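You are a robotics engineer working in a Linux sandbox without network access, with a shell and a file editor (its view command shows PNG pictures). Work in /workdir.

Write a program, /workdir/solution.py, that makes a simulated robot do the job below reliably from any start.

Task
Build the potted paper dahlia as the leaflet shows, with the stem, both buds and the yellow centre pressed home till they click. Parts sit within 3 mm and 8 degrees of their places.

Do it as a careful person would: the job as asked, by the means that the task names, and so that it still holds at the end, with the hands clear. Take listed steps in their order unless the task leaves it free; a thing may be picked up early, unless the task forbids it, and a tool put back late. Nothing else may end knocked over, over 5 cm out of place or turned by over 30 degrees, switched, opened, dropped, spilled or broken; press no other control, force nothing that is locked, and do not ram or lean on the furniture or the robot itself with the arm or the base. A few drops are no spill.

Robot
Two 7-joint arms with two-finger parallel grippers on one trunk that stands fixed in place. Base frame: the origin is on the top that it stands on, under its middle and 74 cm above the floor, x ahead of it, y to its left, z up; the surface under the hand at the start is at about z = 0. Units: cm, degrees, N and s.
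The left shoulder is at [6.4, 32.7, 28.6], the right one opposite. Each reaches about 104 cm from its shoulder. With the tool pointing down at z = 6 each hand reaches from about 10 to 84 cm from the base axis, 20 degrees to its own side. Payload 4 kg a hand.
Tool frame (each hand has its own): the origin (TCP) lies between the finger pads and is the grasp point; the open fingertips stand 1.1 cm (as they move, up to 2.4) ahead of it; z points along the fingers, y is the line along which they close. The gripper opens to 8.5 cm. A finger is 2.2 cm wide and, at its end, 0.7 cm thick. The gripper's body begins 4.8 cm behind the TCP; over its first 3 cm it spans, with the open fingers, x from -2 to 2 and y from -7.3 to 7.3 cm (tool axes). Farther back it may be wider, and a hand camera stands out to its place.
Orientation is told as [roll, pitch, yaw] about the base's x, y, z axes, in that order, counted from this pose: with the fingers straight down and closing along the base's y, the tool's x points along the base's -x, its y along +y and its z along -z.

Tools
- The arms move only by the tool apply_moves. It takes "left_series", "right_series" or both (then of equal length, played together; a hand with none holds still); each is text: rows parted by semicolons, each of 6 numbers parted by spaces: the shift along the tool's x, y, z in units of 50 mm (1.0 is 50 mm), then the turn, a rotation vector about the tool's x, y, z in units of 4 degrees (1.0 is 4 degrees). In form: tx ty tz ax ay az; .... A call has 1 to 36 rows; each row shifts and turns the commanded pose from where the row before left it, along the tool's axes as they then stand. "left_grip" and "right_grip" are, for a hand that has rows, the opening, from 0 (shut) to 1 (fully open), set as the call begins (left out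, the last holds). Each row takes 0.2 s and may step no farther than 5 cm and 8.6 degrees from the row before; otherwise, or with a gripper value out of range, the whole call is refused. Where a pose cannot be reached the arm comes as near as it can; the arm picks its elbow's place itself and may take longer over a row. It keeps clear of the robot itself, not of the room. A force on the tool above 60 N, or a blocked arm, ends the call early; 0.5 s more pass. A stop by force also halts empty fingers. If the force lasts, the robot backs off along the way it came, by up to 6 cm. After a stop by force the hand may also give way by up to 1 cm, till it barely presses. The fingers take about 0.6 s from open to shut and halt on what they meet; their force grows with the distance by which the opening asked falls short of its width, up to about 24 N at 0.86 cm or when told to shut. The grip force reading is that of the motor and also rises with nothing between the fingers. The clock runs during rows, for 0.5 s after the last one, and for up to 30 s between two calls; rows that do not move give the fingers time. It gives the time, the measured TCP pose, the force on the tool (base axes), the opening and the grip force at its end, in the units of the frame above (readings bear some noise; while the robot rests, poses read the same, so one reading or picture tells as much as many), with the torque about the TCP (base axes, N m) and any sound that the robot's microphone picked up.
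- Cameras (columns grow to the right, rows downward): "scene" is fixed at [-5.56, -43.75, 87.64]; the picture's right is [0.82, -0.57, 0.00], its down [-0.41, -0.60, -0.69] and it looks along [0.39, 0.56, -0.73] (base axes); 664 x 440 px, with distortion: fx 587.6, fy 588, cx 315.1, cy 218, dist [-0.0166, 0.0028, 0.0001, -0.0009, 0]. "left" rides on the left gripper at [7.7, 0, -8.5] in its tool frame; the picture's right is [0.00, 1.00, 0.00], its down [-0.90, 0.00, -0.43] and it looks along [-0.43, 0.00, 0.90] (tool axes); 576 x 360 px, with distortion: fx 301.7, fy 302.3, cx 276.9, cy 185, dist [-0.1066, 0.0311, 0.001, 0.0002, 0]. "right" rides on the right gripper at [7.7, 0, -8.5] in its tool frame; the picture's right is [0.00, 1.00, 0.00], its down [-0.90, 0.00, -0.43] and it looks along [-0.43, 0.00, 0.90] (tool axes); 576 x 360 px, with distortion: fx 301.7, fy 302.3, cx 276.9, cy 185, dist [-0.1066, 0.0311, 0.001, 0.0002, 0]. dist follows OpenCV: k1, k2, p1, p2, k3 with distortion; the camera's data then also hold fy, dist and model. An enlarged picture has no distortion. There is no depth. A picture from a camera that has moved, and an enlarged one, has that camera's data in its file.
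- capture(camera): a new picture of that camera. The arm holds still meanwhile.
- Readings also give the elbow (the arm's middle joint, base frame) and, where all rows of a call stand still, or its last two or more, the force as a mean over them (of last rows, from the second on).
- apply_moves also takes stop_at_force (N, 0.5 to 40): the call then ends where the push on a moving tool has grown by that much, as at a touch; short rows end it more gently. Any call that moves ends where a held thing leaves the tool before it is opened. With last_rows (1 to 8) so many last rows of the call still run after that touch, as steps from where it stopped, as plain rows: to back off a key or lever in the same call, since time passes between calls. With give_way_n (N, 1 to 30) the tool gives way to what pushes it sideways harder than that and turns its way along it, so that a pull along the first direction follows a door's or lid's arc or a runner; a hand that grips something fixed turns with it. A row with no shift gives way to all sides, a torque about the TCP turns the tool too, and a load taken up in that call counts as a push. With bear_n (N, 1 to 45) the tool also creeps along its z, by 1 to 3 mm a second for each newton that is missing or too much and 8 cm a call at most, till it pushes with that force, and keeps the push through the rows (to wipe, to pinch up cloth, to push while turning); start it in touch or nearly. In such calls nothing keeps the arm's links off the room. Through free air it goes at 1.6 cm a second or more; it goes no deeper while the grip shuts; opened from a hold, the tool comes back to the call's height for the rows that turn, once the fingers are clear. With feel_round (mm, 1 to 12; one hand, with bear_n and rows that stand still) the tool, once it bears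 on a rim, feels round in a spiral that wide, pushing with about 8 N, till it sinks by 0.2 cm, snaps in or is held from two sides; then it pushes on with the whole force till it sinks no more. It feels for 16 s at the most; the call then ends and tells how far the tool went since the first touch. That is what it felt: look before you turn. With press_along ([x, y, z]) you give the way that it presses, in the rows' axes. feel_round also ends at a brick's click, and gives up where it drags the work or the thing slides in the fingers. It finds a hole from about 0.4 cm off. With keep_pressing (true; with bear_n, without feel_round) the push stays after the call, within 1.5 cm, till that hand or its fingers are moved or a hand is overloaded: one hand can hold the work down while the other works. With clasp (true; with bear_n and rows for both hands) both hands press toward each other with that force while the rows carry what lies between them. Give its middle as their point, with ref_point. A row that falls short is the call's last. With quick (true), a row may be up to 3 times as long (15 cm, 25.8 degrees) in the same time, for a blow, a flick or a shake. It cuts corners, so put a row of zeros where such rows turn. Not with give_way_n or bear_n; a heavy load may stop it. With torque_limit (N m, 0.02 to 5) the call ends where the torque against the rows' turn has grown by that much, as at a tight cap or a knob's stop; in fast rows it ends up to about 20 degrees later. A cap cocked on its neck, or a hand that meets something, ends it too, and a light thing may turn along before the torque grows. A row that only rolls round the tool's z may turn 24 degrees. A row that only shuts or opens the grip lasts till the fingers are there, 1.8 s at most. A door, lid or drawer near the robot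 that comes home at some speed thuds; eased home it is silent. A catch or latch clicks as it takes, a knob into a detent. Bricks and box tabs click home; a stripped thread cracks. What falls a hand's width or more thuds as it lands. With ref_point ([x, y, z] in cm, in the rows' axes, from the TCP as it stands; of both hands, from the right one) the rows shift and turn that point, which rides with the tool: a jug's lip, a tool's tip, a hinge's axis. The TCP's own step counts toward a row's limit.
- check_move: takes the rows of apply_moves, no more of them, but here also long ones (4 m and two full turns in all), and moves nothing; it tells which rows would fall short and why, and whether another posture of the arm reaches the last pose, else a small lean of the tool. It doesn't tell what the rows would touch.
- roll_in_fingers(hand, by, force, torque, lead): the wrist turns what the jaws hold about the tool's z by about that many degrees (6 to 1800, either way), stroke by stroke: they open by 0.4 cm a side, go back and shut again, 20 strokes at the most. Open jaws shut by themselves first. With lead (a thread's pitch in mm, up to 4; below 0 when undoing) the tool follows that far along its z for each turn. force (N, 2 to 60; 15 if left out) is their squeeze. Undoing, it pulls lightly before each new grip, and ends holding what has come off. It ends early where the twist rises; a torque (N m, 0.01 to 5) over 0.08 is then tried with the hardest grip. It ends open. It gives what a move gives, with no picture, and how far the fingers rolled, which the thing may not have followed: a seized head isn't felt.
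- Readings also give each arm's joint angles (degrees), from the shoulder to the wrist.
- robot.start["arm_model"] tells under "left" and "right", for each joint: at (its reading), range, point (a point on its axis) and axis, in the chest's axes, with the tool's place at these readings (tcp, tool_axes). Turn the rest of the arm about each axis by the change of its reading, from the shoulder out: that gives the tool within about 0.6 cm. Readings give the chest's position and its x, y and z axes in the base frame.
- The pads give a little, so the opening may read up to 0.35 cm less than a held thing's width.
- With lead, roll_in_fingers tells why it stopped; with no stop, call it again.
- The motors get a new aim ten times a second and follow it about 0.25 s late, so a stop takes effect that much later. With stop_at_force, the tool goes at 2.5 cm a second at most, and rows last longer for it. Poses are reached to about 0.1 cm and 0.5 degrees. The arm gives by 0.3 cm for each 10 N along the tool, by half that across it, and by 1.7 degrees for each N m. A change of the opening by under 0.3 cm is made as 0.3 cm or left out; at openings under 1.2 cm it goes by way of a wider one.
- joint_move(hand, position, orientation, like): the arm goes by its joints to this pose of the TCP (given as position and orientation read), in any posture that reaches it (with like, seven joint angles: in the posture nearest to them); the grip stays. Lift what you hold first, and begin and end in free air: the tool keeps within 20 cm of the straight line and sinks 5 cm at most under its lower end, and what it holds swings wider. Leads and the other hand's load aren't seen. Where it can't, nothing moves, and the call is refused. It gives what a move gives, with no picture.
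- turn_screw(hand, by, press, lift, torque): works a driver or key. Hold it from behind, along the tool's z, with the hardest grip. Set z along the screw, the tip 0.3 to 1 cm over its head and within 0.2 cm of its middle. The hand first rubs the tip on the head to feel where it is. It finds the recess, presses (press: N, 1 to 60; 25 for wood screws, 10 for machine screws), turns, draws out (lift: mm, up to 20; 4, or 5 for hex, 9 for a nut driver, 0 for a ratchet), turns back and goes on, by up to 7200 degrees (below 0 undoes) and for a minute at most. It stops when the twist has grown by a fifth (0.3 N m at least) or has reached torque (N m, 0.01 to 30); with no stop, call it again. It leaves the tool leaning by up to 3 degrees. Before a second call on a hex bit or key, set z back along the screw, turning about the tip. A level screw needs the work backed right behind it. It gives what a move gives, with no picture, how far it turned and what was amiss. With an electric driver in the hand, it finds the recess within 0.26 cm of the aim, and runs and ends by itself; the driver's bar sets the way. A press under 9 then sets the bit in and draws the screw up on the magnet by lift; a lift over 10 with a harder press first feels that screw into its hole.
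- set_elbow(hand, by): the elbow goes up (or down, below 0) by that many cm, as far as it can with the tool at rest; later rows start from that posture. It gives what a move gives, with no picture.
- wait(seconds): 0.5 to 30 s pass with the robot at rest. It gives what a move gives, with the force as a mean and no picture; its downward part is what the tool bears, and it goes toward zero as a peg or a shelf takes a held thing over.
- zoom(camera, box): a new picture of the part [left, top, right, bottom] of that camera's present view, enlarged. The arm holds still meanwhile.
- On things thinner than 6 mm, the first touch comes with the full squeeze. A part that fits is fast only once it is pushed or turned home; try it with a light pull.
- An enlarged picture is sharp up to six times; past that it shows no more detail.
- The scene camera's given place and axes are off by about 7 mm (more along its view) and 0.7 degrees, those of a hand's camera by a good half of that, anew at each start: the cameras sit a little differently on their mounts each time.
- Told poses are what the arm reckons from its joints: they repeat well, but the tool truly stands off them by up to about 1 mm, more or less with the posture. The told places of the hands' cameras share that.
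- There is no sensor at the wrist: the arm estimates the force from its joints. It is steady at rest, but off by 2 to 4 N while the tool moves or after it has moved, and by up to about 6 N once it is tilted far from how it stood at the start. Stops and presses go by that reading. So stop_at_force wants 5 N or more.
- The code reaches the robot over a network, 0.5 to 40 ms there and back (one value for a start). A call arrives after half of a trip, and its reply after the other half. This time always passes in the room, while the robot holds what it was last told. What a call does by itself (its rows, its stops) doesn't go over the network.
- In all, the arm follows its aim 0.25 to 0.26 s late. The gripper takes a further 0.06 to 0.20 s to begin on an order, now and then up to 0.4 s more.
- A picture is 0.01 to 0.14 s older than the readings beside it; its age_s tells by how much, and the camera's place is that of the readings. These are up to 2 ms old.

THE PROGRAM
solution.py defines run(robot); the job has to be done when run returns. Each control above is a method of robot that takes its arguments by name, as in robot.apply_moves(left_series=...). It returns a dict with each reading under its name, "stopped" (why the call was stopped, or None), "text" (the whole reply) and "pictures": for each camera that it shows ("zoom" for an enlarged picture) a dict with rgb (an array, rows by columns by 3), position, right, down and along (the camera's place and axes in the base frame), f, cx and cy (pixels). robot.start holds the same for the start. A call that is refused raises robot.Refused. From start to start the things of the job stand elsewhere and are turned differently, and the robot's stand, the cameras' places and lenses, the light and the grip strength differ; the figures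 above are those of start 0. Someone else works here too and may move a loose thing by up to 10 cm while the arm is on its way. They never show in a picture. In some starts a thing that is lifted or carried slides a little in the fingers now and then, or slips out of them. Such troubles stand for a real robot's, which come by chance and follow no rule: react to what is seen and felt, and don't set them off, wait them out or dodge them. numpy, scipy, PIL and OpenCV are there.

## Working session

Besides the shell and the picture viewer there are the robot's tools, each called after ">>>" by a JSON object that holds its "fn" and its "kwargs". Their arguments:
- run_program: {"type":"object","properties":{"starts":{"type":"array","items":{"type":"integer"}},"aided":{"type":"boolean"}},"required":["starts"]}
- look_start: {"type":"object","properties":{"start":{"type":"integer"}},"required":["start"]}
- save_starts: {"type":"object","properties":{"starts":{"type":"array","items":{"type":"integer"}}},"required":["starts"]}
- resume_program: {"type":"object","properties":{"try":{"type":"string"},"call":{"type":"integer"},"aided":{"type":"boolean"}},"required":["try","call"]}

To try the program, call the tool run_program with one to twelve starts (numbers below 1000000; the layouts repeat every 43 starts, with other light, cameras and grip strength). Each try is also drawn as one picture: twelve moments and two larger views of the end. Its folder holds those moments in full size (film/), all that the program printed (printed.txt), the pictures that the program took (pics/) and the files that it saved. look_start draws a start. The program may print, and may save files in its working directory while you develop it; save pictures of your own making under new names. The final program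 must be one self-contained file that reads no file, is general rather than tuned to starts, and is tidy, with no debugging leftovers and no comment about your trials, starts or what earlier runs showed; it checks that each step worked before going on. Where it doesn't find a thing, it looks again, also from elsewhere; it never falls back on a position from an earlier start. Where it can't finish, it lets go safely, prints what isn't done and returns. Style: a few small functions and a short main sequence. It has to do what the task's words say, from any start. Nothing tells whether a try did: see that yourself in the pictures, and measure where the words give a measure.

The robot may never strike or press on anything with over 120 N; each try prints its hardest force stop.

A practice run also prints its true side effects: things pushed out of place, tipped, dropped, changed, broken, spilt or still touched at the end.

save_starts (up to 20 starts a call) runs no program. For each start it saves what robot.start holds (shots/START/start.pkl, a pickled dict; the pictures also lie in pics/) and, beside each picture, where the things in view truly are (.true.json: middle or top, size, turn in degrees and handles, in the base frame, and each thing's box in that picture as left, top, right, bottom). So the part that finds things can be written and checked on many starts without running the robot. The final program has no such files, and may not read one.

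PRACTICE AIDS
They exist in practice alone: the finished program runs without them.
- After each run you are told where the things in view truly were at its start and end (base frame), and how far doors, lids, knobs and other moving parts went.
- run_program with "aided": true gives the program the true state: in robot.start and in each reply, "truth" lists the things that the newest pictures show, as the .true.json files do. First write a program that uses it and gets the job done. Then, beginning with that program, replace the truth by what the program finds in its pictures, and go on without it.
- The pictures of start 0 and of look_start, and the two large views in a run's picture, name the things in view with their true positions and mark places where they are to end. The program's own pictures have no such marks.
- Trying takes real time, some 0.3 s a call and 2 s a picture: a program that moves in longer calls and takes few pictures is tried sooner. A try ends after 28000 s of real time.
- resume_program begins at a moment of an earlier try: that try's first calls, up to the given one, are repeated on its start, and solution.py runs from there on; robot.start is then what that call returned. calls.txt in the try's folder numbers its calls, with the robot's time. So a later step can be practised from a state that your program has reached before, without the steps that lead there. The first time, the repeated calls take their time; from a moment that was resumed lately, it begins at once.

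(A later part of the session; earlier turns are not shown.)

```bash
cd /workdir && ./mk.sh && wc -l src/*.py clean.py && cat src/a_model.py src/b_plan.py
```

```text
1146 clean.py
   124 src/a_model.py
   177 src/b_plan.py
   160 src/c_hand.py
   193 src/d_edges.py
    74 src/e_find.py
   127 src/f_bench.py
   291 src/g_steps.py
  1146 clean.py
  2292 total
"""Builds the potted paper dahlia: stem, two buds, four rings and the centre, in the leaflet's order.

Lengths are in cm, angles in degrees, forces in N; places are in the robot's base frame.
"""
from collections import Counter, namedtuple
from dataclasses import dataclass
from typing import NamedTuple

import cv2
import numpy as np
from scipy.spatial.transform import Rotation

X, Y, UP = np.eye(3)


def unit(v):
    return v / np.linalg.norm(v, axis=-1, keepdims=True)


def turn(axis, degrees):
    """Rotation matrices about one axis."""
    angles = np.radians(np.asarray(degrees, float))
    return Rotation.from_rotvec(angles.reshape(-1, 1) * axis).as_matrix().reshape(angles.shape + (3, 3))


def swing(a, b):
    """The shortest rotation that takes direction a to direction b."""
    normal = np.cross(a, b)
    size = np.linalg.norm(normal)
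    return turn(normal / max(size, 1e-9), np.degrees(np.arctan2(size, a @ b)))


def frame(first, hint):
    """Axes of which the first is given and the second is as near to the hint as can be."""
    third = unit(np.cross(first, hint))
    return np.c_[first, np.cross(third, first), third]


# ---------------------------------------------------------------- the parts

class Trouble(Exception):
    """A step did not work out."""


class Pose(NamedTuple):
    """Of a round part: the middle of its lower end, and the way to its top."""
    foot: np.ndarray
    axis: np.ndarray

    def at(self, heights):
        return self.foot + np.multiply.outer(heights, self.axis)

    def lies(self):
        return abs(self.axis[2]) < 0.6


@dataclass(eq=False)
class Grip:
    """A way for the fingers to hold a part."""
    hold: float         # this point of its axis ...
    at: np.ndarray      # ... goes to this point of the tool: one for all of the axes, or one for each
    width: float
    opening: float
    axes: np.ndarray    # the directions that its axis may have in the tool, the best first
    frail: bool = False

    def poses(self):
        """The poses that the part may have in the tool."""
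        return [Pose(foot, axis) for foot, axis in zip(self.at - self.hold * self.axes, self.axes)]

    def release(self):
        return max(self.width + 0.6, 2.4)


@dataclass(eq=False)
class Kind:
    """A kind of part: its size, the height of its foot when home, and the grips to build it in or just to move it."""
    name: str
    length: float
    radius: float
    seat: float
    grips: tuple = ()
    spare_grips: tuple = ()


def leaning(*degrees):
    return turn(Y, degrees) @ -UP


def by_hub(top, depth):
    """The fingertips reach so deep over the top of a ring's hub; when they lean, their lower corners do."""
    leans = np.array([0, -16, 16, -24, -32, -40])  # leaning far the other way, the camera would not see over the petals
    tips = np.outer(np.sign(leans), 0.85 * X) + (0, 0, 2.37)
    return Grip(top, tips + depth * leaning(*leans), 1.8, 2.35, leaning(*leans))


def by_head(*leans):
    """The pads take the head of a lying bud, the nearer to their lower corners the more they lean over the table."""
    at = np.outer(np.array(leans) - 79 * np.sign(leans), X / 100) + (0, 0, 1.55)
    return Grip(5.25, at, 2.45, 3.6, leaning(*leans), True)


ACROSS = leaning(-79, 79, -65, 65, -95, 95, -55, 55, -110, 110, -45, 45, -125, 125)
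LENGTHWISE = np.array([(0, 0.9945, -0.105), (0, -0.9945, -0.105)])
POT = Kind("pot", 7.5, 5.65, 0)
STEM = Kind("stem", 15.8, 0.9, 5.4, (Grip(12.3, (0, 0, 0), 0.6, 4.0, leaning(0, 8, -8, 16, -16)),
                                     Grip(12.3, (0, 0, 1.8), 0.6, 2.6, leaning(-72, -80, -64, 72, 64))),
            (Grip(6.0, (0, 0, 1.75), 1.0, 3.0, ACROSS),))
BUD = Kind("bud", 6.3, 1.25, 5.7, (by_head(-68, -76, -60, 50, 40, 32, 24, 60),),
           (Grip(5.25, (0, 0, 1.55), 2.45, 3.6, ACROSS, True), Grip(2.9, (0, 0, 1.85), 1.0, 2.2, ACROSS[:6]),
            Grip(3.15, (0.6, 0, 1.2), 6.3, 7.4, LENGTHWISE, True)))
LEAF = Kind("leaf ring", 1.3, 8.2, 14.5, (by_hub(1.3, 0.75),))
LARGE = Kind("large ring", 2.7, 7.4, 15.8, (by_hub(1.4, 0.62),))
MEDIUM = Kind("medium ring", 3.2, 5.3, 17.2, (by_hub(1.4, 0.5),))
SMALL = Kind("small ring", 3.2, 2.6, 18.6,
             (Grip(1.4, (0, 0, 1.9), 4.95, 6.2, leaning(0, -8, 8, -16, -24, -32, -40), True),))
CENTRE = Kind("centre", 2.8, 1.1, 20.0, (Grip(2.2, (-0.5, 0, 1.75), 2.2, 3.4, leaning(-70, -78, -62)),),
              (Grip(1.8, (0, 0, 1.75), 2.2, 3.4, ACROSS), Grip(1.4, (0.3, 0, 1.6), 2.8, 4.0, LENGTHWISE)))
ORDER = STEM, BUD, BUD, LEAF, LARGE, MEDIUM, SMALL, CENTRE
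RINGS = LEAF, LARGE, MEDIUM, SMALL
SOCKET_PITCH = 3.0
DOWEL_TOP = STEM.seat + STEM.length


# ---------------------------------------------------------------- choosing a hand and a posture

UPPER_ARM, FOREARM, WRIST = 42.08, 31.44, 30.95
JOINT_LOW = np.array([-175, -126, -175, 8, -175, 5, -175])
JOINT_HIGH = np.array([175, 126, 175, 145, 175, 117, 175])
SWIVELS = np.arange(-45.0, 46, 15)
CRUISE = 39.0  # height of the tool on long ways
PARK = np.array([22.0, 58.0, 40.0])
CAMERA = np.array([7.7, 0, -8.5]), turn(Y, -25.5) @ turn(UP, 90)  # its place and axes on the tool, as built
# Balls (x, y, z, radius) that cover the gripper's body, its camera and the wrist, in the tool's axes.
HAND_BALLS = np.array([[0, 0, -6.6, 2.2], [0, 4.6, -6, 2.2], [0, -4.6, -6, 2.2], [0, 0, -11, 4.2],
                       [7.2, 0, -10, 2.8], [5.3, 3, -14.5, 2.8], [5.3, -3, -14.5, 2.8], [-3.5, 0, -10, 2.7],
                       [0, 0, -16, 4.6], [0, 0, -21, 4.6], [0, 0, -26, 4.8], [0, 0, -31, 5.2]])
# Obstacles are posts, that is upright cylinders (x, y, radius, bottom, top). These are the mast and the pedestals.
ROBOT_POSTS = [(0, 0, 4.5, 0, 12), (-7, 0, 5, 0, 70), (6, 33, 4.8, 0, 35), (6, -33, 4.8, 0, 35)]
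TABLE_POST = (0, 0, 500, -50, 0)
Visit = namedtuple("Visit", "cost side path axes joints")  # the path runs from cruising height down to the pose
Grasp = namedtuple("Grasp", "cost grip held visit")        # held is the part's pose in the tool's axes


def by_cost(plan):
    return plan.cost


def shoulder(side):
    return np.array([6.0, 33.0 * side, 28.58])


def arm_postures(side, position, axes, swivel):
    """Joint angles for poses of the tool and a swivel of the elbow, and the elbow's place."""
    w = position - WRIST * axes[..., 2] - shoulder(side)
    bend = np.arccos(np.clip(((w ** 2).sum(-1) - UPPER_ARM ** 2 - FOREARM ** 2) / (2 * UPPER_ARM * FOREARM), -1, 1))
    roll = np.radians(swivel) * side + 0 * bend
    out, on = FOREARM * np.sin(bend), UPPER_ARM + FOREARM * np.cos(bend)
    reach = np.sqrt(np.maximum(w[..., 0] ** 2 + w[..., 1] ** 2 - (out * np.sin(roll)) ** 2, 0))
    pitch = np.degrees(np.arctan2(reach, w[..., 2]) - np.arctan2(out * np.cos(roll), on))
    yaw = np.degrees(np.arctan2(w[..., 1], w[..., 0]) - np.arctan2(out * np.sin(roll), reach))
    roll, bend = np.degrees(roll), np.where(reach > 10, np.degrees(bend), 0)
    upper = turn(UP, yaw) @ turn(Y, pitch)
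    m = np.swapaxes(upper @ turn(UP, roll) @ turn(Y, bend), -1, -2) @ axes @ np.diag([-1.0, -1.0, 1.0])
    wrist = np.degrees([side * np.arctan2(m[..., 1, 2], m[..., 0, 2]), np.arccos(np.clip(m[..., 2, 2], -1, 1)),
                        side * np.arctan2(m[..., 2, 1], -m[..., 2, 0])])
    return np.stack([-side * yaw, pitch, side * roll, bend, *wrist], -1), shoulder(side) + UPPER_ARM * upper[..., 2]


def tool_at(side, joints):
    """The pose of the tool at these joint angles."""
    yaw, pitch, roll, bend, *wrist = joints * (-side, 1, side, 1, side, 1, side)
    upper = turn(UP, yaw) @ turn(Y, pitch)
    fore = upper @ turn(UP, roll) @ turn(Y, bend)
    axes = fore @ turn(UP, wrist[0]) @ turn(Y, wrist[1]) @ turn(UP, wrist[2] + 180)
    return shoulder(side) + UPPER_ARM * upper[:, 2] + FOREARM * fore[:, 2] + WRIST * axes[:, 2], axes


def fingertip(gap):
    """How far the fingertips stand ahead of the tool's origin."""
    return np.sqrt(5.715 ** 2 - (gap / 2 - 0.5) ** 2) - 3.33


def finger_balls(gap):
    """Balls that cover both fingers at this opening, and the space between them."""
    one = np.array([[0.7, 0.35, -0.4, 0.4], [-0.7, 0.35, -0.4, 0.4], [0, 0.6, -2.0, 0.9], [0, 1.2, -3.7, 1.3],
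                    [0, 2.0, -5.5, 1.8]]) + [0, gap / 2, fingertip(gap), 0]
    return np.r_[one, one * [1, -1, 1, 1], one[2:4] * [1, 0, 1, 1]]


def load_balls(kind, held):
    """Balls that cover a held part and the camera's line of sight to its foot."""
    if kind in RINGS:
        rim = turn(held.axis, np.arange(0, 360, 30)) @ unit(np.cross(held.axis, X))
        return np.c_[held.at(1) + rim * (kind.radius - 1), np.full(12, 0.7)]
    centres = np.r_[held.at(np.linspace(0.5, kind.length - 1, 4)), np.linspace(held.foot, CAMERA[0], 9)[1:-2]]
    return np.c_[centres, np.full(10, 0.7)]


def clearance(centres, radii, posts):
    """The free room round each ball."""
    x, y, radius, bottom, top = np.array(posts, np.float32).T
    centres = centres.astype(np.float32)[..., None]
    across = np.hypot(centres[..., 0, :] - x, centres[..., 1, :] - y) - radius
    along = np.maximum(bottom - centres[..., 2, :], centres[..., 2, :] - top)
    outside = np.hypot(np.maximum(across, 0), np.maximum(along, 0))
    return (outside + np.minimum(np.maximum(across, along), 0)).min(-1) - radii


def ways_down(side, position, axes, way, height):
    """Paths from cruising height down to poses of the tool: along `way`, but kept within easy reach higher up."""
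    low = position[:, 2:]
    rises = np.linspace(np.maximum(height - low, 11), 10 + 0 * low, 4)
    upper = position + way / way[..., 2:] * rises
    wrist = upper - WRIST * axes[..., 2] - shoulder(side)
    reach, rise = np.linalg.norm(wrist[..., :2], axis=-1, keepdims=True), np.minimum(wrist[..., 2:], 55)
    easy = np.clip(reach, np.linspace(27, 0, 4)[:, None, None], np.sqrt(69.0 ** 2 - rise ** 2) - np.maximum(rise - 38, 0))
    upper[:3] += (wrist * [1, 1, 0] * (easy / reach - 1))[:3]
    return np.stack([*upper, position + 4 * way, position], 1)


def best_visit(side, paths, axes, gap, posts, load):
    """The path that keeps the joints farthest from their limits and the hand farthest from the obstacles."""
    joints, elbow = arm_postures(side, paths[:, None], axes[:, None, None], SWIVELS[:, None])
    margin = np.minimum(joints - JOINT_LOW, JOINT_HIGH - joints).min((-1, -2))
    twist = np.abs(np.diff(joints, axis=-2)).max((-1, -2))

    def placed(balls, places=paths):
        return places[:, :, None] + np.einsum("nij,kj->nki", axes, balls[:, :3])[:, None], balls[:, 3]

    robot = ROBOT_POSTS + [(6, -33 * side, 6.5, 28, 75), (PARK[0], -PARK[1] * side, 11, 35, 80)]  # with the other arm
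    posts = [TABLE_POST] + robot + posts
    centres, radii = placed(HAND_BALLS)
    upper_arm = shoulder(side) + (elbow - shoulder(side))[..., None, :] * np.linspace(0.15, 0.75, 4)[:, None]
    wrist = centres[:, None, :, -1]
    room = np.linalg.norm(centres[:, None, :, 3:, None] - upper_arm[..., None, :, :], axis=-1) - radii[3:, None] - 5
    room = np.minimum(room.min((-1, -2, -3)), clearance(centres, radii, posts).min((-1, -2))[:, None])
    room = np.minimum(room, clearance(np.linspace(elbow, wrist, 4)[:-1], 5, robot).min((0, -1)))
    swept = np.concatenate([*np.linspace(paths[:, :-2], paths[:, 1:-1], 3, endpoint=False), paths[:, -2:]], 1)
    tight = np.minimum(clearance(*placed(finger_balls(gap), swept), posts).min((-1, -2)),
                       clearance(*placed(load, swept[:, :-1]), posts).min((-1, -2)) / 2)
    cost = (np.maximum(22 - margin, 0) ** 2 / 60 + np.abs(SWIVELS) / 30 + np.maximum(twist - 30, 0) / 5
            + np.maximum(3 - room, 0) ** 2 + 20 * np.maximum(0.3 - tight, 0)[:, None]
            + np.maximum(-wrist[..., 0].min(-1) - 3, 0) ** 2 / 12)
    cost[(margin < 3) | (room < 0.3) | (tight < -0.1)[:, None]] = np.inf
    i, j = np.unravel_index(cost.argmin(), cost.shape)
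    return Visit(cost[i, j], side, paths[i], axes[i], joints[i, j, 0])


def plan_visit(side, kind, gap, held, pose, posts):
    """The best way, of all round the part's axis, for one hand to have a part, held so, at a pose."""
    if pose.lies():
        axes = turn(pose.axis, [0, -10, 10] * 2) @ frame(pose.axis, -UP) @ frame(held.axis, UP + X / 99).T
        ways = np.r_[unit(0.2 * UP - axes[:3, :, 2]), [UP] * 3]
    else:
        axes = turn(pose.axis, np.arange(0, 360, 15)) @ frame(pose.axis, X) @ frame(held.axis, Y).T
        ways = np.tile(pose.axis, (len(axes), 1))
        if kind in RINGS and pose.foot[2] < 1 and held.axis[0]:  # aslant, a ring comes out from under the flower
            axes, ways = np.r_[axes, axes], np.r_[ways, -axes[:, :, 2]]
    paths = ways_down(side, pose.foot - axes @ held.foot, axes, ways, CRUISE + 6 * (kind is STEM))
    return best_visit(side, paths, axes, gap, posts, load_balls(kind, held))


def plan_grasps(kind, grips, pose, posts):
    """Every way to take a part with one of these grips."""
    for side in (1, -1):
        for grip in grips:
            for rank, held in enumerate(grip.poses(), 4 * grips.index(grip)):
                visit = plan_visit(side, kind, grip.opening, held, pose, posts)
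                if np.isfinite(visit.cost):
                    yield Grasp(visit.cost + 1.2 * rank, grip, held, visit)


def plan_transfer(kind, grasps, goals, posts):
    """The best of these grasps for bringing the part to one of the goals with the same hand, at the whole cost."""
    best = Grasp(np.inf, None, None, None)
    for grasp in sorted(grasps, key=by_cost):
        if grasp.cost < best.cost:
            side, gap = grasp.visit.side, grasp.grip.release()
            visits = [plan_visit(side, kind, gap, grasp.held, goal, posts) for goal in goals]
            best = min(best, grasp._replace(cost=grasp.cost + min(visits, key=by_cost).cost), key=by_cost)
    return best


def part_posts(kind, pose):
    if pose.lies():
        return [(x, y, kind.radius, 0, z + kind.radius) for x, y, z in pose.at(np.arange(0.8, kind.length, 1.3))]
    return [(*pose.foot[:2], kind.radius, *sorted(pose.at([0, kind.length])[:, 2]))]


def block_posts(centre, along):
    return [(*(centre + s * along + t * np.cross(UP, along))[:2], 1.1, 0, 2.8)
            for s in np.linspace(-8.2, 8.2, 14) for t in (-1.15, 1.15)]


def leaflet_posts(middle, back):
    """The leaflet stands on an edge with this middle and leans back."""
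    return [(*(middle + s * np.cross(UP, back) + depth * back)[:2], 1.8, 0, min(2 * depth - 1, 26.5))
            for depth in (1.8, 4, 6.5, 9, 11.5, 14) for s in np.linspace(-19.8, 19.8, 15)]
```

```bash
cd /workdir && cat src/d_edges.py src/e_find.py
```

```text
# ---------------------------------------------------------------- fitting shapes to the edges in pictures

RANDOM = np.random.default_rng(0)
OPPONENT = np.array([[0.33, 0.34, 0.33], [1.2, -1.2, 0], [0.4, 0.4, -0.8]], np.float32)  # brightness, red, yellow
TINTS = np.array([[1, -1, 0], [0, 1, -1], [0.33, 0.34, 0.33]], np.float32)  # red, yellow, brightness
Colour = namedtuple("Colour", "red yellow spread darkest", defaults=[-9])  # in logarithms, counted from the wood's


class View:
    """An enlarged picture, so one without distortion, with its camera's place and the tint of the wood in it."""

    def __init__(self, picture, eye, axes, wood):
        self.eye, self.axes, self.wood = eye, axes, wood
        self.focus, self.middle = picture["f"], np.array([picture["cx"], picture["cy"]])
        self.rgb = picture["rgb"].astype(np.float32)
        self.colours = np.log(self.rgb + 20) @ OPPONENT.T
        self.tints = np.log(cv2.GaussianBlur(self.rgb, None, 0.7) + 8) @ TINTS.T
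        self.slopes = {}

    def mask(self, colour):
        red, yellow, light = np.moveaxis(self.tints - self.wood, -1, 0)
        like = (np.hypot(red - colour.red, yellow - colour.yellow) < colour.spread) & (light > colour.darkest)
        return like.astype(np.float32)

    def pixels(self, points):
        ahead = (points - self.eye) @ self.axes
        return self.middle + self.focus * ahead[..., :2] / np.maximum(ahead[..., 2:], 0.1)

    def shows(self, pixels):
        """Whether pixels lie in the picture and clear of the open fingers."""
        across, down = np.moveaxis(pixels - self.middle, -1, 0) / self.focus
        return ((pixels > 1) & (pixels + 2 < self.rgb.shape[1::-1])).all(-1) & ((down < 0.16) | (abs(across) < 0.36))

    def sample(self, image, pixels):
        flat = np.resize(pixels.astype(np.float32), (pixels.size // 2048 + 1, 1024, 2))
        values = cv2.remap(image, flat, None, cv2.INTER_LINEAR).reshape((-1,) + image.shape[2:])
        return values[:pixels.size // 2].reshape(pixels.shape[:-1] + image.shape[2:])

    def edginess(self, points, tangents, blur):
        """From 0 to 1: how clear an edge runs through each point along its tangent."""
        if blur not in self.slopes:
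            smooth = cv2.GaussianBlur(self.colours, None, blur) * (2.5 * blur / 8)
            du, dv = cv2.Sobel(smooth, -1, 1, 0), cv2.Sobel(smooth, -1, 0, 1)
            peak = cv2.dilate(np.sqrt((du * du + dv * dv).sum(2)), np.ones((5, 5)))
            self.slopes[blur] = np.dstack([(du * du).sum(2), (du * dv).sum(2), (dv * dv).sum(2), peak])
        pixels = self.pixels(points)
        u, v = np.moveaxis(unit(self.pixels(points + 0.01 * tangents) - pixels + 1e-9), -1, 0)
        uu, uv, vv, peak = np.moveaxis(self.sample(self.slopes[blur], pixels), -1, 0)
        across = np.maximum(uu * v * v - 2 * uv * u * v + vv * u * u, 0)
        step = np.maximum(np.sqrt(across) - 0.7 * np.sqrt(np.maximum(uu + vv - across, 0)), 0)
        return step / (peak + 0.2)


def freedoms(shifts=(), turns=()):
    """The shifts and turns (vectors, each of a likely size) by which a shape may be off, as rows of six."""
    return np.array([np.r_[v, 0, 0, 0] for v in shifts] + [np.r_[0, 0, 0, v] for v in turns])


def fit(view, edges, pivot, free, rounds=18, count=400):
    """Moves a shape till it lies on the edges in a view; `edges(eye)` gives its visible points and their tangents.

    Draws trial motions round the best so far, ever closer. Returns the turn about the pivot, the shift and how well
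    the edges match, from 0 to 1.
    """
    mean, spread = np.zeros(len(free)), np.eye(len(free))
    for i in range(rounds):
        trials = np.r_[[mean], RANDOM.multivariate_normal(mean, spread, count * (1 + 3 * (i == 0)))]
        motions = trials @ free
        shifts, turns = motions[:, None, :3], Rotation.from_rotvec(motions[:, 3:], degrees=True).as_matrix()
        points, tangents = edges(pivot + (view.eye - pivot - shifts[0, 0]) @ turns[0])
        points, tangents = pivot + shifts + (points - pivot) @ turns.swapaxes(1, 2), tangents @ turns.swapaxes(1, 2)
        scatter = np.median(view.pixels(points[:40]).std(0).max(-1)) if points.size else 1
        blur = min((1.2, 2, 3, 4.5), key=lambda b: abs(b - scatter / 3))
        match = view.edginess(points, tangents, blur).sum(1) / max(points.shape[1], 30)
        best = trials[np.argsort(0.004 * (trials ** 2).sum(1) - match)[:count // 16]]
        spread = 0.75 * np.atleast_2d(np.cov(best.T)) + 0.25 * spread
        mean = best.mean(0)
    return turns[0], shifts[0, 0], match[0]


def straight_edges(lines, count=12):
    """Points and tangents along lines given by their ends."""
    starts, ends = np.moveaxis(np.array(lines, float), 1, 0)
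    points = np.linspace(starts, ends, count)
    return points.reshape(-1, 3), np.broadcast_to(unit(ends - starts), points.shape).reshape(-1, 3)


# A round shape: its profile as (height, radius), the stretches of height whose flanks are smooth, and its sharp rims.
Shape = namedtuple("Shape", "profile flanks rims")


def hub(top):
    return Shape([(0, 0.9), (top - 0.11, 0.9)], [], [(0.25, 0.9), (top, 0.85), (top, 0.425), (top - 0.1, 0.325)])


def dowel(seat):
    """What stands out of the stack of hubs, with the heights counted from the table."""
    return Shape([(0, 0.85), (seat - 0.01, 0.85), (seat, 0.3), (DOWEL_TOP - 0.2, 0.3), (DOWEL_TOP, 0.15)],
                 [(seat, DOWEL_TOP)], [(seat, 0.85), (DOWEL_TOP - 0.2, 0.3), (DOWEL_TOP, 0.15)])


def socket(bore):
    return Shape([(0, 0), (1, 0)], [], [(POT.length, bore + 0.32), (POT.length - 0.1, bore)])


SOCKETS = {STEM: socket(0.41), BUD: socket(0.315)}
SHAPES = {
    STEM: Shape([(0, 0.2), (0.25, 0.39), (2.09, 0.39), (2.1, 0.68), (2.5, 0.68), (2.9, 0.48), (8.2, 0.48), (8.9, 0.9),
                 (9.09, 0.9), (9.1, 0.3), (15.8, 0.3)], [(0, 2), (2.9, 8.2)],
                [(0, 0.2), (0.25, 0.39), (2.1, 0.68), (9.09, 0.9), (9.1, 0.3)]),
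    BUD: Shape([(0, 0.12), (0.25, 0.3), (1.79, 0.3), (1.8, 0.55), (2, 0.55), (2.4, 0.35), (3.45, 0.35), (4.15, 0.7),
                (4.6, 0.95), (5.6, 1.2), (6.3, 0.5)], [(0, 1.8), (1.8, 4.15)],
               [(0, 0.12), (0.25, 0.3), (1.8, 0.55), (4.15, 0.7)]),
    CENTRE: Shape([(0, 0.9), (1.4, 0.9), (2.2, 1.1), (2.55, 0.7), (2.8, 0.1)], [(0, 1.4), (1.4, 2.8)],
                  [(0, 0.9), (2.2, 1.1)]),
    LEAF: hub(1.3), LARGE: hub(1.4), MEDIUM: hub(1.4), SMALL: hub(1.4)}


def round_edges(shape, pose, eye):
    """Points and tangents of the edges that a round shape shows to an eye."""
    heights, radii = np.array(shape.profile).T
    away = pose.foot - eye
    depth = away @ pose.axis
    back = unit(away - depth * pose.axis)
    frame = np.array([back, np.cross(pose.axis, back), pose.axis])
    points, tangents = [np.zeros((0, 3))], [np.zeros((0, 3))]
    for low, high in shape.flanks:
        s = np.linspace(low + 0.03, high - 0.03, int(4 + 9 * (high - low) ** 0.6))
        r = np.interp(s, heights, radii)
        slope = (np.interp(s + 0.02, heights, radii) - r) / 0.02
        cos = (slope * (depth + s) - r) / (away @ back)
        for sin in np.sqrt(np.maximum(1 - cos ** 2, 0)) * [[1], [-1]]:
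            points.append(np.c_[r * cos, r * sin, s][abs(cos) < 1])
            tangents.append(np.c_[slope * cos, slope * sin, 1 + 0 * s][abs(cos) < 1])
    for s, r in shape.rims:
        a = np.linspace(0, 2 * np.pi, int(20 + 30 * r ** 0.5), endpoint=False)
        points.append(np.c_[r * np.cos(a), r * np.sin(a), s + 0 * a])
        tangents.append(np.c_[-np.sin(a), np.cos(a), 0 * a])
    points, tangents = np.concatenate(points), np.concatenate(tangents)
    sight = points + np.geomspace(0.12, 14, 30)[:, None, None] * unit(-frame @ away - points)
    hidden = np.hypot(sight[..., 0], sight[..., 1]) < np.interp(sight[..., 2], heights, radii, 0, 0) - 0.015
    return pose.foot + points[~hidden.any(0)] @ frame, tangents[~hidden.any(0)] @ frame


def fit_round(view, shape, pose, pivot, free):
    """The pose of a round shape that matches the view best, and how well."""
    turned, shift, match = fit(view, lambda eye: round_edges(shape, pose, eye), pivot, free)
    return Pose(pivot + shift + turned @ (pose.foot - pivot), turned @ pose.axis), match


def level_circles(middles, radius, count=24):
    spokes = turn(UP, np.linspace(0, 360, count, endpoint=False)) @ X
    return np.concatenate([m + radius * spokes for m in middles]), np.tile(np.cross(UP, spokes), (len(middles), 1))


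def fit_level(view, parts, pivot, slack, yaws):
    """Fits level edges, given round a pivot, starting from each of the yaws; gives the pivot, the turn and the match."""
    fits = []
    for first in turn(UP, yaws):
        points, tangents = (np.concatenate(part) @ first.T for part in zip(*parts))
        free = freedoms([slack * X, slack * Y], [min(30 * slack, 12) * UP])
        turned, shift, match = fit(view, lambda eye: (pivot + points, tangents), pivot, free)
        fits.append((pivot + shift, turned @ first, match))
    return max(fits, key=lambda found: found[2])


def fit_pot(view, middle, slack, yaws):
    """The pot's middle on the table, the direction of its row of sockets, and how well they match the view."""
    sides = np.outer([-1, 1], SOCKET_PITCH * X)
    parts = level_circles(sides, 0.32), level_circles(sides, 0.63), level_circles([0 * X], 0.73), level_circles([0 * X], 5.15, 40)
    top, turned, match = fit_level(view, parts, middle + POT.length * UP, slack, yaws)
    return top * (1, 1, 0), turned @ X, match


def fit_block(view, middle):
    """The direction of the drilled block, from the outline of its top and its spare holes."""
    corners = np.array([(9.2, 2.2, 0), (-9.2, 2.2, 0), (-9.2, -2.2, 0), (9.2, -2.2, 0)])
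    parts = straight_edges(np.stack([corners, np.roll(corners, 1, 0)], 1)), level_circles([7 * X, -7 * X], 0.36, 12)
    return fit_level(view, parts, middle * (1, 1, 0) + 2.8 * UP, 0.3, np.arange(0, 180, 20))[1] @ X


def fit_camera(view):
    """The true place and axes of a hand's camera, from its view of the open finger pads; all in the tool's axes."""
    pad = np.array([[(-1.1, 0.03, -0.6), (-1.1, 0.03, -3.5)], [(1.1, 0.175, -0.6), (1.1, 0.175, -3.5)],
                    [(1.1, 0.69, -0.6), (1.1, 0.69, -3.5)], [(1.1, 0.2, -3.75), (1.1, 0.65, -3.75)],
                    [(-0.5, 0, -0.02), (0.5, 0, -0.02)], [(1, 0.15, -0.14), (1, 0.65, -0.14)],
                    [(-0.9, 0, -3.75), (0.9, 0, -3.75)]]) + (0, 4.26, 1.1)
    edges = straight_edges(np.r_[pad, pad * (1, -1, 1)])
    free = freedoms(np.diag([0.3, 0.3, 0.55]), 0.4 * np.eye(3))
    turned, shift, _ = max((fit(view, lambda eye: edges, np.zeros(3), free, 24) for _ in range(4)), key=lambda f: f[2])
    return turned.T @ (view.eye - shift), turned.T @ view.axes


# ---------------------------------------------------------------- finding things by their colours

WOOD, PAPER, CLAY = Colour(0, 0, 0.24), Colour(-0.19, -0.32, 0.15, -0.3), Colour(0.22, -0.04, 0.14)
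RED, ORANGE, PINK = Colour(1.15, -0.6, 0.5), Colour(0.6, 0.55, 0.4), Colour(0.32, -0.39, 0.24)
YELLOW, GREEN = Colour(0.03, 1.2, 0.55), Colour(-0.58, 0.35, 0.45)
LEAFY, MOSS = Colour(-0.7, 0.58, 0.22), Colour(-0.34, 0.13, 0.14)

# A mark is a colour, the stretch of a part's axis and the level radii round that where it shows, and its least share.
MARKS = {
    POT: [(MOSS, (7.4, 7.4), (2, 4.9), 1), (CLAY, (7.5, 7.5), (5.4, 5.4), 0.8), (WOOD, (3, 3), (8, 9), 0.5)],
    LEAF: [(LEAFY, (0.7, 0.7), (1.5, 5), 1), (MOSS, (1.3, 1.3), (0.5, 0.7), 0.3), (WOOD, (0, 0), (8.5, 9), 0.5)],
    LARGE: [(RED, (1.2, 1.2), (1.5, 6), 1), (GREEN, (1.4, 1.4), (0.4, 0.7), 0.6), (WOOD, (1, 1), (8, 9), 0.5)],
    MEDIUM: [(ORANGE, (1.4, 1.4), (1.5, 4.5), 1), (GREEN, (1.4, 1.4), (0.4, 0.7), 0.6), (WOOD, (1, 1), (6, 7), 0.5)],
    SMALL: [(PINK, (1.5, 2.4), (1.4, 2.2), 1), (WOOD, (1.6, 1.6), (3.2, 3.6), 0.7)],
    BUD: [(ORANGE, (5.3, 5.3), (0.2, 0.8), 1), (WOOD, (0, 4), (2, 2.5), 0.6), (GREEN, (2.2, 4), (0, 0.1), 1)],
    CENTRE: [(YELLOW, (1.4, 1.4), (0.3, 0.9), 1), (WOOD, (1.4, 1.4), (2.1, 2.5), 0.7)],
    STEM: [(GREEN, (2.4, 9), (0, 0.2), 1), (WOOD, (12.5, 15.5), (0, 0), 0.8), (WOOD, (-3, 0), (0, 0), 0.4),
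           (WOOD, (2, 9), (1.7, 1.7), 0.8), (WOOD, (4, 7), (3, 4), 0.8)]}
# How parts rest on the table, if not upright on it: the height of the foot and the tilt of the axis.
RESTS = {STEM: [(0.7, 0), (0.6, 88)], BUD: [(0.2, 79)], CENTRE: [(0.9, 84), (0, 0)]}
TABLE = np.stack(np.meshgrid(np.arange(-24, 76, 0.4), np.arange(-72, 72, 0.4), 0), -1).reshape(-1, 3)
SPIRAL = turn(UP, 137.5 * np.arange(24)) @ X


def placements(views, marks, places, yaws):
    """The scores, places and yaws at which the colours in the views agree with marks (colour, points, least share)."""
    places, yaws = np.repeat(places, len(yaws), 0), np.tile(yaws, len(places))
    scores = np.ones(len(places))
    for colour, points, least in marks:
        points = places[:, None] + points @ turn(UP, yaws).swapaxes(1, 2)
        hits = seen = 0
        for view in views:
            pixels = view.pixels(points)
            shown = view.shows(pixels)
            hits, seen = hits + (view.sample(view.mask(colour), pixels) * shown).mean(1), seen + shown.mean(1)
        share = hits / np.maximum(seen, 0.6)
        scores = scores * np.minimum(share / least, 1 + share / 20)
        scores, places, yaws = (values[scores > 0.4] for values in (scores, places, yaws))
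    return scores, places, yaws


def sightings(view, kind):
    """The rough pose of each thing in a view that has the colours of this kind of part, the likeliest first."""
    found = []
    for height, tilt in RESTS.get(kind, [(0, 0)]):
        axis = turn(Y, tilt) @ UP
        key = np.mean(MARKS[kind][0][1]) * axis
        marks = [(colour, np.outer(np.linspace(*along, 24), axis) + np.linspace(*radii, 24)[:, None] * SPIRAL - key, least)
                 for colour, along, radii, least in MARKS[kind]]
        core = marks[0][1][::8] * (0 if kind is STEM and tilt else 1)
        places = placements([view], [(marks[0][0], core, 1)], TABLE + (height + key[2]) * UP, [0])[1]
        places = placements([view], marks[:2], places, [0])[1] if kind is BUD else places
        scores, places, yaws = placements([view], marks, places, np.arange(0, 360, 10 if tilt else 360))
        while scores.any():
            best = scores.argmax()
            near = np.linalg.norm(places - places[best], axis=1) < 2.5
            middle, turned = places[near & (scores > 0.9 * scores[best])].mean(0), turn(UP, yaws[best])
            found.append((scores[best], Pose(middle - turned @ key, turned @ axis)))
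            scores[near] = 0
    return [pose for score, pose in sorted(found, key=lambda sighting: -sighting[0])]


def find_leaflet(views):
    """The leaflet as posts, if it stands ahead of the robot; it is known by where its white sheet meets the wood."""
    edge, face = np.outer(np.linspace(-20.5, 20.5, 24), Y), np.array([0.45, 0, 0.89])
    ends = np.outer(np.tile([-1, 1], 6), Y)
    rim = placements(views, [(PAPER, 0 * SPIRAL[:1], 1), (WOOD, 1.5 * SPIRAL[:12], 0.6)], TABLE[TABLE[:, 0] > 20], [0])[1]
    marks = [(WOOD, edge - 0.8 * X, 0.9), (PAPER, edge + 0.7 * face, 0.9), (PAPER, edge + 9 * face, 0.5),
             (WOOD, 22.5 * ends + 1.5 * X, 0.8), (PAPER, 20.2 * ends + np.outer(np.linspace(1, 6, 12), face), 0.8)]
    scores, places, yaws = placements(views, marks, rim, np.arange(-50, 51, 2))
    best = scores >= 0.97 * scores.max(initial=0)
    return leaflet_posts(places[best].mean(0), turn(UP, yaws[best].mean()) @ X) if scores.any() else []
```

```bash
cd /workdir && cat src/c_hand.py src/f_bench.py
```

```text
# ---------------------------------------------------------------- a hand and its camera

TOOL_DOWN = np.diag([-1.0, 1.0, -1.0])
FULL_GAP = 8.5
STILL = np.zeros((1, 6))
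PICTURE, LENS_MIDDLE, LENS_FOCUS = np.array([576, 360]), np.array([277, 185]), 302


class Hand:
    """One arm. It keeps the pose that it was last told, since rows count from there."""

    def __init__(self, robot, side):
        self.robot, self.side, self.name = robot, side, "left" if side > 0 else "right"
        self.reply, self.parked = robot.start, False
        self.aim = self.pose()
        self.mount, self.wood = CAMERA, None
        self.load, self.clicked = None, False

    def read(self, what):
        return np.array(self.reply[f"{self.name}_{what}"])

    def pose(self):
        told = Rotation.from_euler("xyz", self.read("orientation"), degrees=True)
        return self.read("position"), told.as_matrix() @ TOOL_DOWN

    def note(self, reply):
        """Takes in the reply to a move; false if the move was stopped."""
        self.reply, self.parked = reply, False
        self.clicked |= "snap" in reply.get("heard", "")
        if reply["stopped"]:
            self.aim = self.pose()
            if "left the tool" in reply["stopped"] and self.load:
                kind, self.load = self.load.kind, None
                raise Trouble(f"the {kind.name} slipped out of the fingers")
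        return not reply["stopped"]

    def play(self, rows, gap=None, **how):
        if gap is not None:
            how[f"{self.name}_grip"] = gap / FULL_GAP
        how[f"{self.name}_series"] = "; ".join(" ".join(f"{v:.5f}" for v in row) for row in rows)
        return self.note(self.robot.apply_moves(**how))

    def follow(self, path, axes, step, **how):
        """Goes straight through the places of a path while turning to `axes`; false if it was stopped."""
        position, turned = self.aim
        rows = []
        for place in np.atleast_2d(path):
            spin = Rotation.from_matrix(turned.T @ axes).as_rotvec(degrees=True)
            count = int(max(np.linalg.norm(place - position) / step, np.linalg.norm(spin) / 6)) + 1
            for i in range(count):
                now = turned @ Rotation.from_rotvec(spin * i / count, degrees=True).as_matrix()
                rows.append(np.r_[now.T @ (place - position) / 5, spin / 4] / count)
            position, turned = place, axes
        self.aim = position, axes
        return all(self.play(rows[i:i + 36], **how) for i in range(0, len(rows), 36))

    def move(self, path, axes=None, step=3.5, **how):
        """Follows a path through free air."""
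        done = self.follow(path, self.aim[1] if axes is None else axes, step, **how)
        position, axes = self.pose()
        if not done or np.linalg.norm(position - self.aim[0]) > 0.6 or min(np.diag(axes.T @ self.aim[1])) < 0.999:
            self.aim = position, axes
            raise Trouble(f"the {self.name} arm did not get where it was to go")

    def touch(self, goal, step=0.15):
        """Goes slowly to a place unless it meets something first; gives how far short of it it stands."""
        self.follow(goal, self.aim[1], step, stop_at_force=6)
        return np.linalg.norm(self.read("position") - goal)

    def press(self, force, rows=10, **how):
        """Bears straight down and then eases off."""
        down = (self.aim[1].T @ -UP).tolist()
        self.play(STILL.repeat(rows, 0), bear_n=force, press_along=down, **how)
        self.play(STILL.repeat(6, 0), bear_n=1, press_along=down)
        self.aim = self.pose()

    def grip(self, gap):
        self.play(STILL, gap)
        return self.read("finger_gap")

    def squeeze(self, width):
        """Shuts the fingers on a resting thing of about this width, firmly but no harder than paper bears."""
        for asked in width - np.arange(0.32, 1.2, 0.13):
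            self.grip(width + 0.3)  # the opening can't be changed in small steps
            self.grip(asked)
            self.reply = self.robot.wait(seconds=0.5)
            if self.read("finger_force") > 11:
                break
        return self.read("finger_gap")

    def rise(self):
        """Goes up to cruising height, or nearly."""
        position, axes = self.aim
        if position[2] < CRUISE - 11:
            self.follow(ways_down(self.side, position[None], axes[None], UP, CRUISE)[0, 3::-1], axes, 3.5)
        elif position[2] < CRUISE - 1:
            self.follow(np.r_[position[:2], CRUISE], axes, 3.5)
        if np.linalg.norm(self.read("position") - self.aim[0]) > 0.6:
            self.aim = self.pose()
        if self.aim[0][2] < CRUISE - 8:
            raise Trouble(f"the {self.name} arm can't rise")

    def travel(self, position, axes, joints=None, splits=3):
        """Goes by the joints to a pose at cruising height; in stages if the whole way is refused."""
        if joints is None:
            postures = arm_postures(self.side, position, axes, SWIVELS)[0]
            margin = np.minimum(postures - JOINT_LOW, JOINT_HIGH - postures).min(-1)
            joints = postures[(np.minimum(margin, 20) - np.abs(SWIVELS) / 10).argmax()]
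        told = Rotation.from_matrix(axes @ TOOL_DOWN).as_euler("xyz", degrees=True)
        try:
            reply = self.robot.joint_move(hand=self.name, position=position.tolist(), orientation=told.tolist(),
                                          like=joints.tolist())
        except self.robot.Refused as refusal:
            if not splits:
                raise Trouble(f"the {self.name} arm is stuck: {refusal}")
            stages = (self.read("joint angles") + joints) / 2 + np.outer(np.arange(-30, 31, 3), np.eye(7)[1])
            stage = min(stages, key=lambda stage: abs(tool_at(self.side, stage)[0][2] - CRUISE - 4))
            self.travel(*tool_at(self.side, stage), stage, splits - 1)
            return self.travel(position, axes, joints, splits - 1)
        self.aim = position, axes
        if not self.note(reply):
            raise Trouble(f"the {self.name} arm was stopped on its way")

    def approach(self, visit, gap=None):
        """Goes to 10 cm from the end of a visit."""
        self.rise()
        self.travel(visit.path[0], visit.axes, visit.joints)
        self.move(visit.path[1:4], gap=gap)

    def park(self):
        if not self.parked:
            self.rise()
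            self.travel(PARK * (1, self.side, 1), turn(UP, 90 * self.side) @ TOOL_DOWN)
            self.parked = True

    def zoom(self, box):
        return self.robot.zoom(camera=self.name, box=[int(v) for v in box])["pictures"]["zoom"]

    def look(self, points=None, margin=0):
        """A view of all that the camera sees, or an enlarged one of some points and a margin round them."""
        position, axes = self.pose()
        eye, frame = position + axes @ self.mount[0], axes @ self.mount[1]
        middle = half = PICTURE / 2
        if points is not None:
            ahead = (np.atleast_2d(points) - eye) @ frame
            slopes = ahead[:, :2] / ahead[:, 2:]
            pixels = LENS_MIDDLE + LENS_FOCUS * slopes / (1 + 0.1 * (slopes ** 2).sum(1, keepdims=True))
            reach = np.ptp(pixels, axis=0) / 2 + LENS_FOCUS * margin / ahead[:, 2].mean()
            half = half * np.clip((reach / half).max(), 1 / 6, 1)
            middle = np.clip((pixels.min(0) + pixels.max(0)) / 2, half, PICTURE - half)
        return View(self.zoom(np.r_[middle - half, middle + half]), eye, frame, self.wood)

    def calibrate(self):
        """Above the table, with open fingers: learns how the camera sits on the hand and how it shows the wood."""
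        self.mount = fit_camera(View(self.zoom((80, 130, 480, 360)), *CAMERA, None))
        view = self.look()
        pixels = view.pixels(TABLE[(abs(TABLE[:, 0] - 32) < 20) & (abs(TABLE[:, 1]) < 55)])
        self.wood = np.median(view.sample(view.tints, pixels[view.shows(pixels)]), 0)


# ---------------------------------------------------------------- keeping track of the table

# Places to look from: the hand's side, x, y towards that side, and the way its camera faces. The first four see it all.
LOOKOUTS = [(side, x, y, yaw) for group in ([(34, 8, 90), (34, 40, 90)], [(34, 36, -90), (40, 16, 180), (22, 20, 0)],
                                            [(42, 50, 180), (22, 50, 0), (48, 12, 90), (20, 22, 90)])
            for side in (1, -1) for x, y, yaw in group]
GOOD_MATCH = 0.28
SPINS = {CENTRE: range(0, 360, 40), STEM: (0, 180)}  # their colours don't tell which way these lie


@dataclass(eq=False)
class Part:
    kind: Kind
    pose: Pose


def outline(kind, pose):
    """Two points between which a part's fitted edges lie."""
    return pose.at([1.3, 1.3] if kind in RINGS else [0, min(kind.length, 11)])


def measure(hand, kind, guess, slack, spins=(0,), rise=0.04):
    """The pose of a part that rests within about `slack` of a guess, from an enlarged picture; and how well it fits."""
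    ends = outline(kind, guess)
    view, middle = hand.look(ends, 1.4 + 2 * slack), ends.mean(0)
    free = freedoms([slack * X, slack * Y, rise * UP], [30 * slack * UP] if guess.lies() else [])
    guesses = [Pose(middle + spin @ (guess.foot - middle), spin @ guess.axis) for spin in turn(UP, spins)]
    return max((fit_round(view, SHAPES[kind], pose, middle, free) for pose in guesses), key=lambda found: found[1])


class Bench:
    """The two hands, and what is known of the things on the table."""

    def __init__(self, robot):
        self.hands = {side: Hand(robot, side) for side in (1, -1)}
        self.done = 0               # so many parts are built in
        self.loose = []             # the other parts, as far as they have been seen
        self.pot = self.row = None  # the pot's middle, and the direction of its row of sockets
        self.pot_seen = False       # since stock was last taken
        self.sockets = {1, -1}      # the side sockets that are free
        self.leaflet, self.block = [], []
        self.tried = Counter()      # how often each hand has tried each grasp for the part in turn

    def seats(self, kind):
        return [Pose(self.pot + SOCKET_PITCH * n * self.row + kind.seat * UP, UP)
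                for n in (self.sockets if kind is BUD else [0])]

    def posts(self, done, without=None):
        """The obstacles as they stand once so many parts are built in."""
        posts = self.leaflet + self.block
        for part in self.loose:
            if part is not without and part.kind in ORDER[done:]:
                posts += part_posts(part.kind, part.pose)
        if self.pot is not None:
            posts += part_posts(POT, Pose(self.pot, UP))
            for kind in set(ORDER[:done]):
                places = [n for n in (1, -1) if done > 2 or n not in self.sockets] if kind is BUD else [0]
                for n in places:
                    posts += part_posts(kind, Pose(self.pot + SOCKET_PITCH * n * self.row + kind.seat * UP, UP))
        return posts

    def posts_at_seat(self, kind, done, without=None):
        """The same, less the flower for the parts that go on top of it."""
        return [post for post in self.posts(done, without) if kind in (STEM, BUD) or post[3] < 5]

    def lacks(self, kind):
        if kind is POT:
            return not self.pot_seen
        known = self.loose + [hand.load for hand in self.hands.values() if hand.load]
        return sum(part.kind is kind for part in known) < ORDER[self.done:].count(kind)

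    def use(self, side):
        """A hand at cruising height, with the other one out of its way."""
        self.hands[-side].park()
        self.hands[side].rise()
        return self.hands[side]

    def scan(self, hand):
        """Looks, from where a hand is, for all that is missing."""
        view = hand.look()
        for kind in MARKS:
            for guess in sightings(view, kind) if self.lacks(kind) else ():
                room = clearance(guess.at(np.array([1.0])), 0, ROBOT_POSTS + self.posts(self.done))[0]
                if self.lacks(kind) and (room > 0.3 or kind in (POT, STEM)):
                    self.examine(hand, view, kind, guess)
        return view

    def examine(self, hand, view, kind, guess):
        """Takes note of a thing if a closer look bears out that it is of this kind."""
        if kind is POT:
            middle, row, match = fit_pot(hand.look(guess.at(POT.length), 7), guess.foot, 0.4, np.arange(0, 180, 20))
            self.pot_seen = match > GOOD_MATCH
            if self.pot_seen and (self.pot is None or np.linalg.norm(middle - self.pot) > 1):
                self.pot, self.row = middle, row if self.row is None or row @ self.row > 0 else -row
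            return
        pose, match = measure(hand, kind, guess, 0.5, SPINS.get(kind, [0]) if guess.lies() else [0])
        if match > GOOD_MATCH:
            self.loose.append(Part(kind, pose))
            if kind is STEM and not pose.lies():
                self.block = block_posts(pose.foot, fit_block(view, pose.foot))

    def look_from(self, side, x, y, yaw):
        hand = self.use(side)
        hand.travel(np.array([x, y * side, 42.0]), turn(UP, yaw * side) @ TOOL_DOWN)
        if hand.read("finger_gap") < FULL_GAP - 0.2:
            hand.grip(FULL_GAP)
        if hand.wood is None:
            hand.calibrate()
        return self.scan(hand)

    def survey(self):
        """Takes stock of the whole table."""
        for hand in sorted(self.hands.values(), key=lambda hand: -hand.side * hand.aim[0][1]):
            hand.park()
        self.loose, self.pot_seen = [], False
        views = [self.look_from(*lookout) for lookout in LOOKOUTS[:4]]
        self.leaflet = find_leaflet(views) or self.leaflet

    def find(self, kind):
        """Looks from one place after another till no thing of this kind is missing."""
        for side, *lookout in LOOKOUTS:
            if self.lacks(kind) and not self.hands[side].load:
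                self.look_from(side, *lookout)
        if self.lacks(kind):
            raise Trouble(f"the {kind.name} is nowhere to be seen")
```

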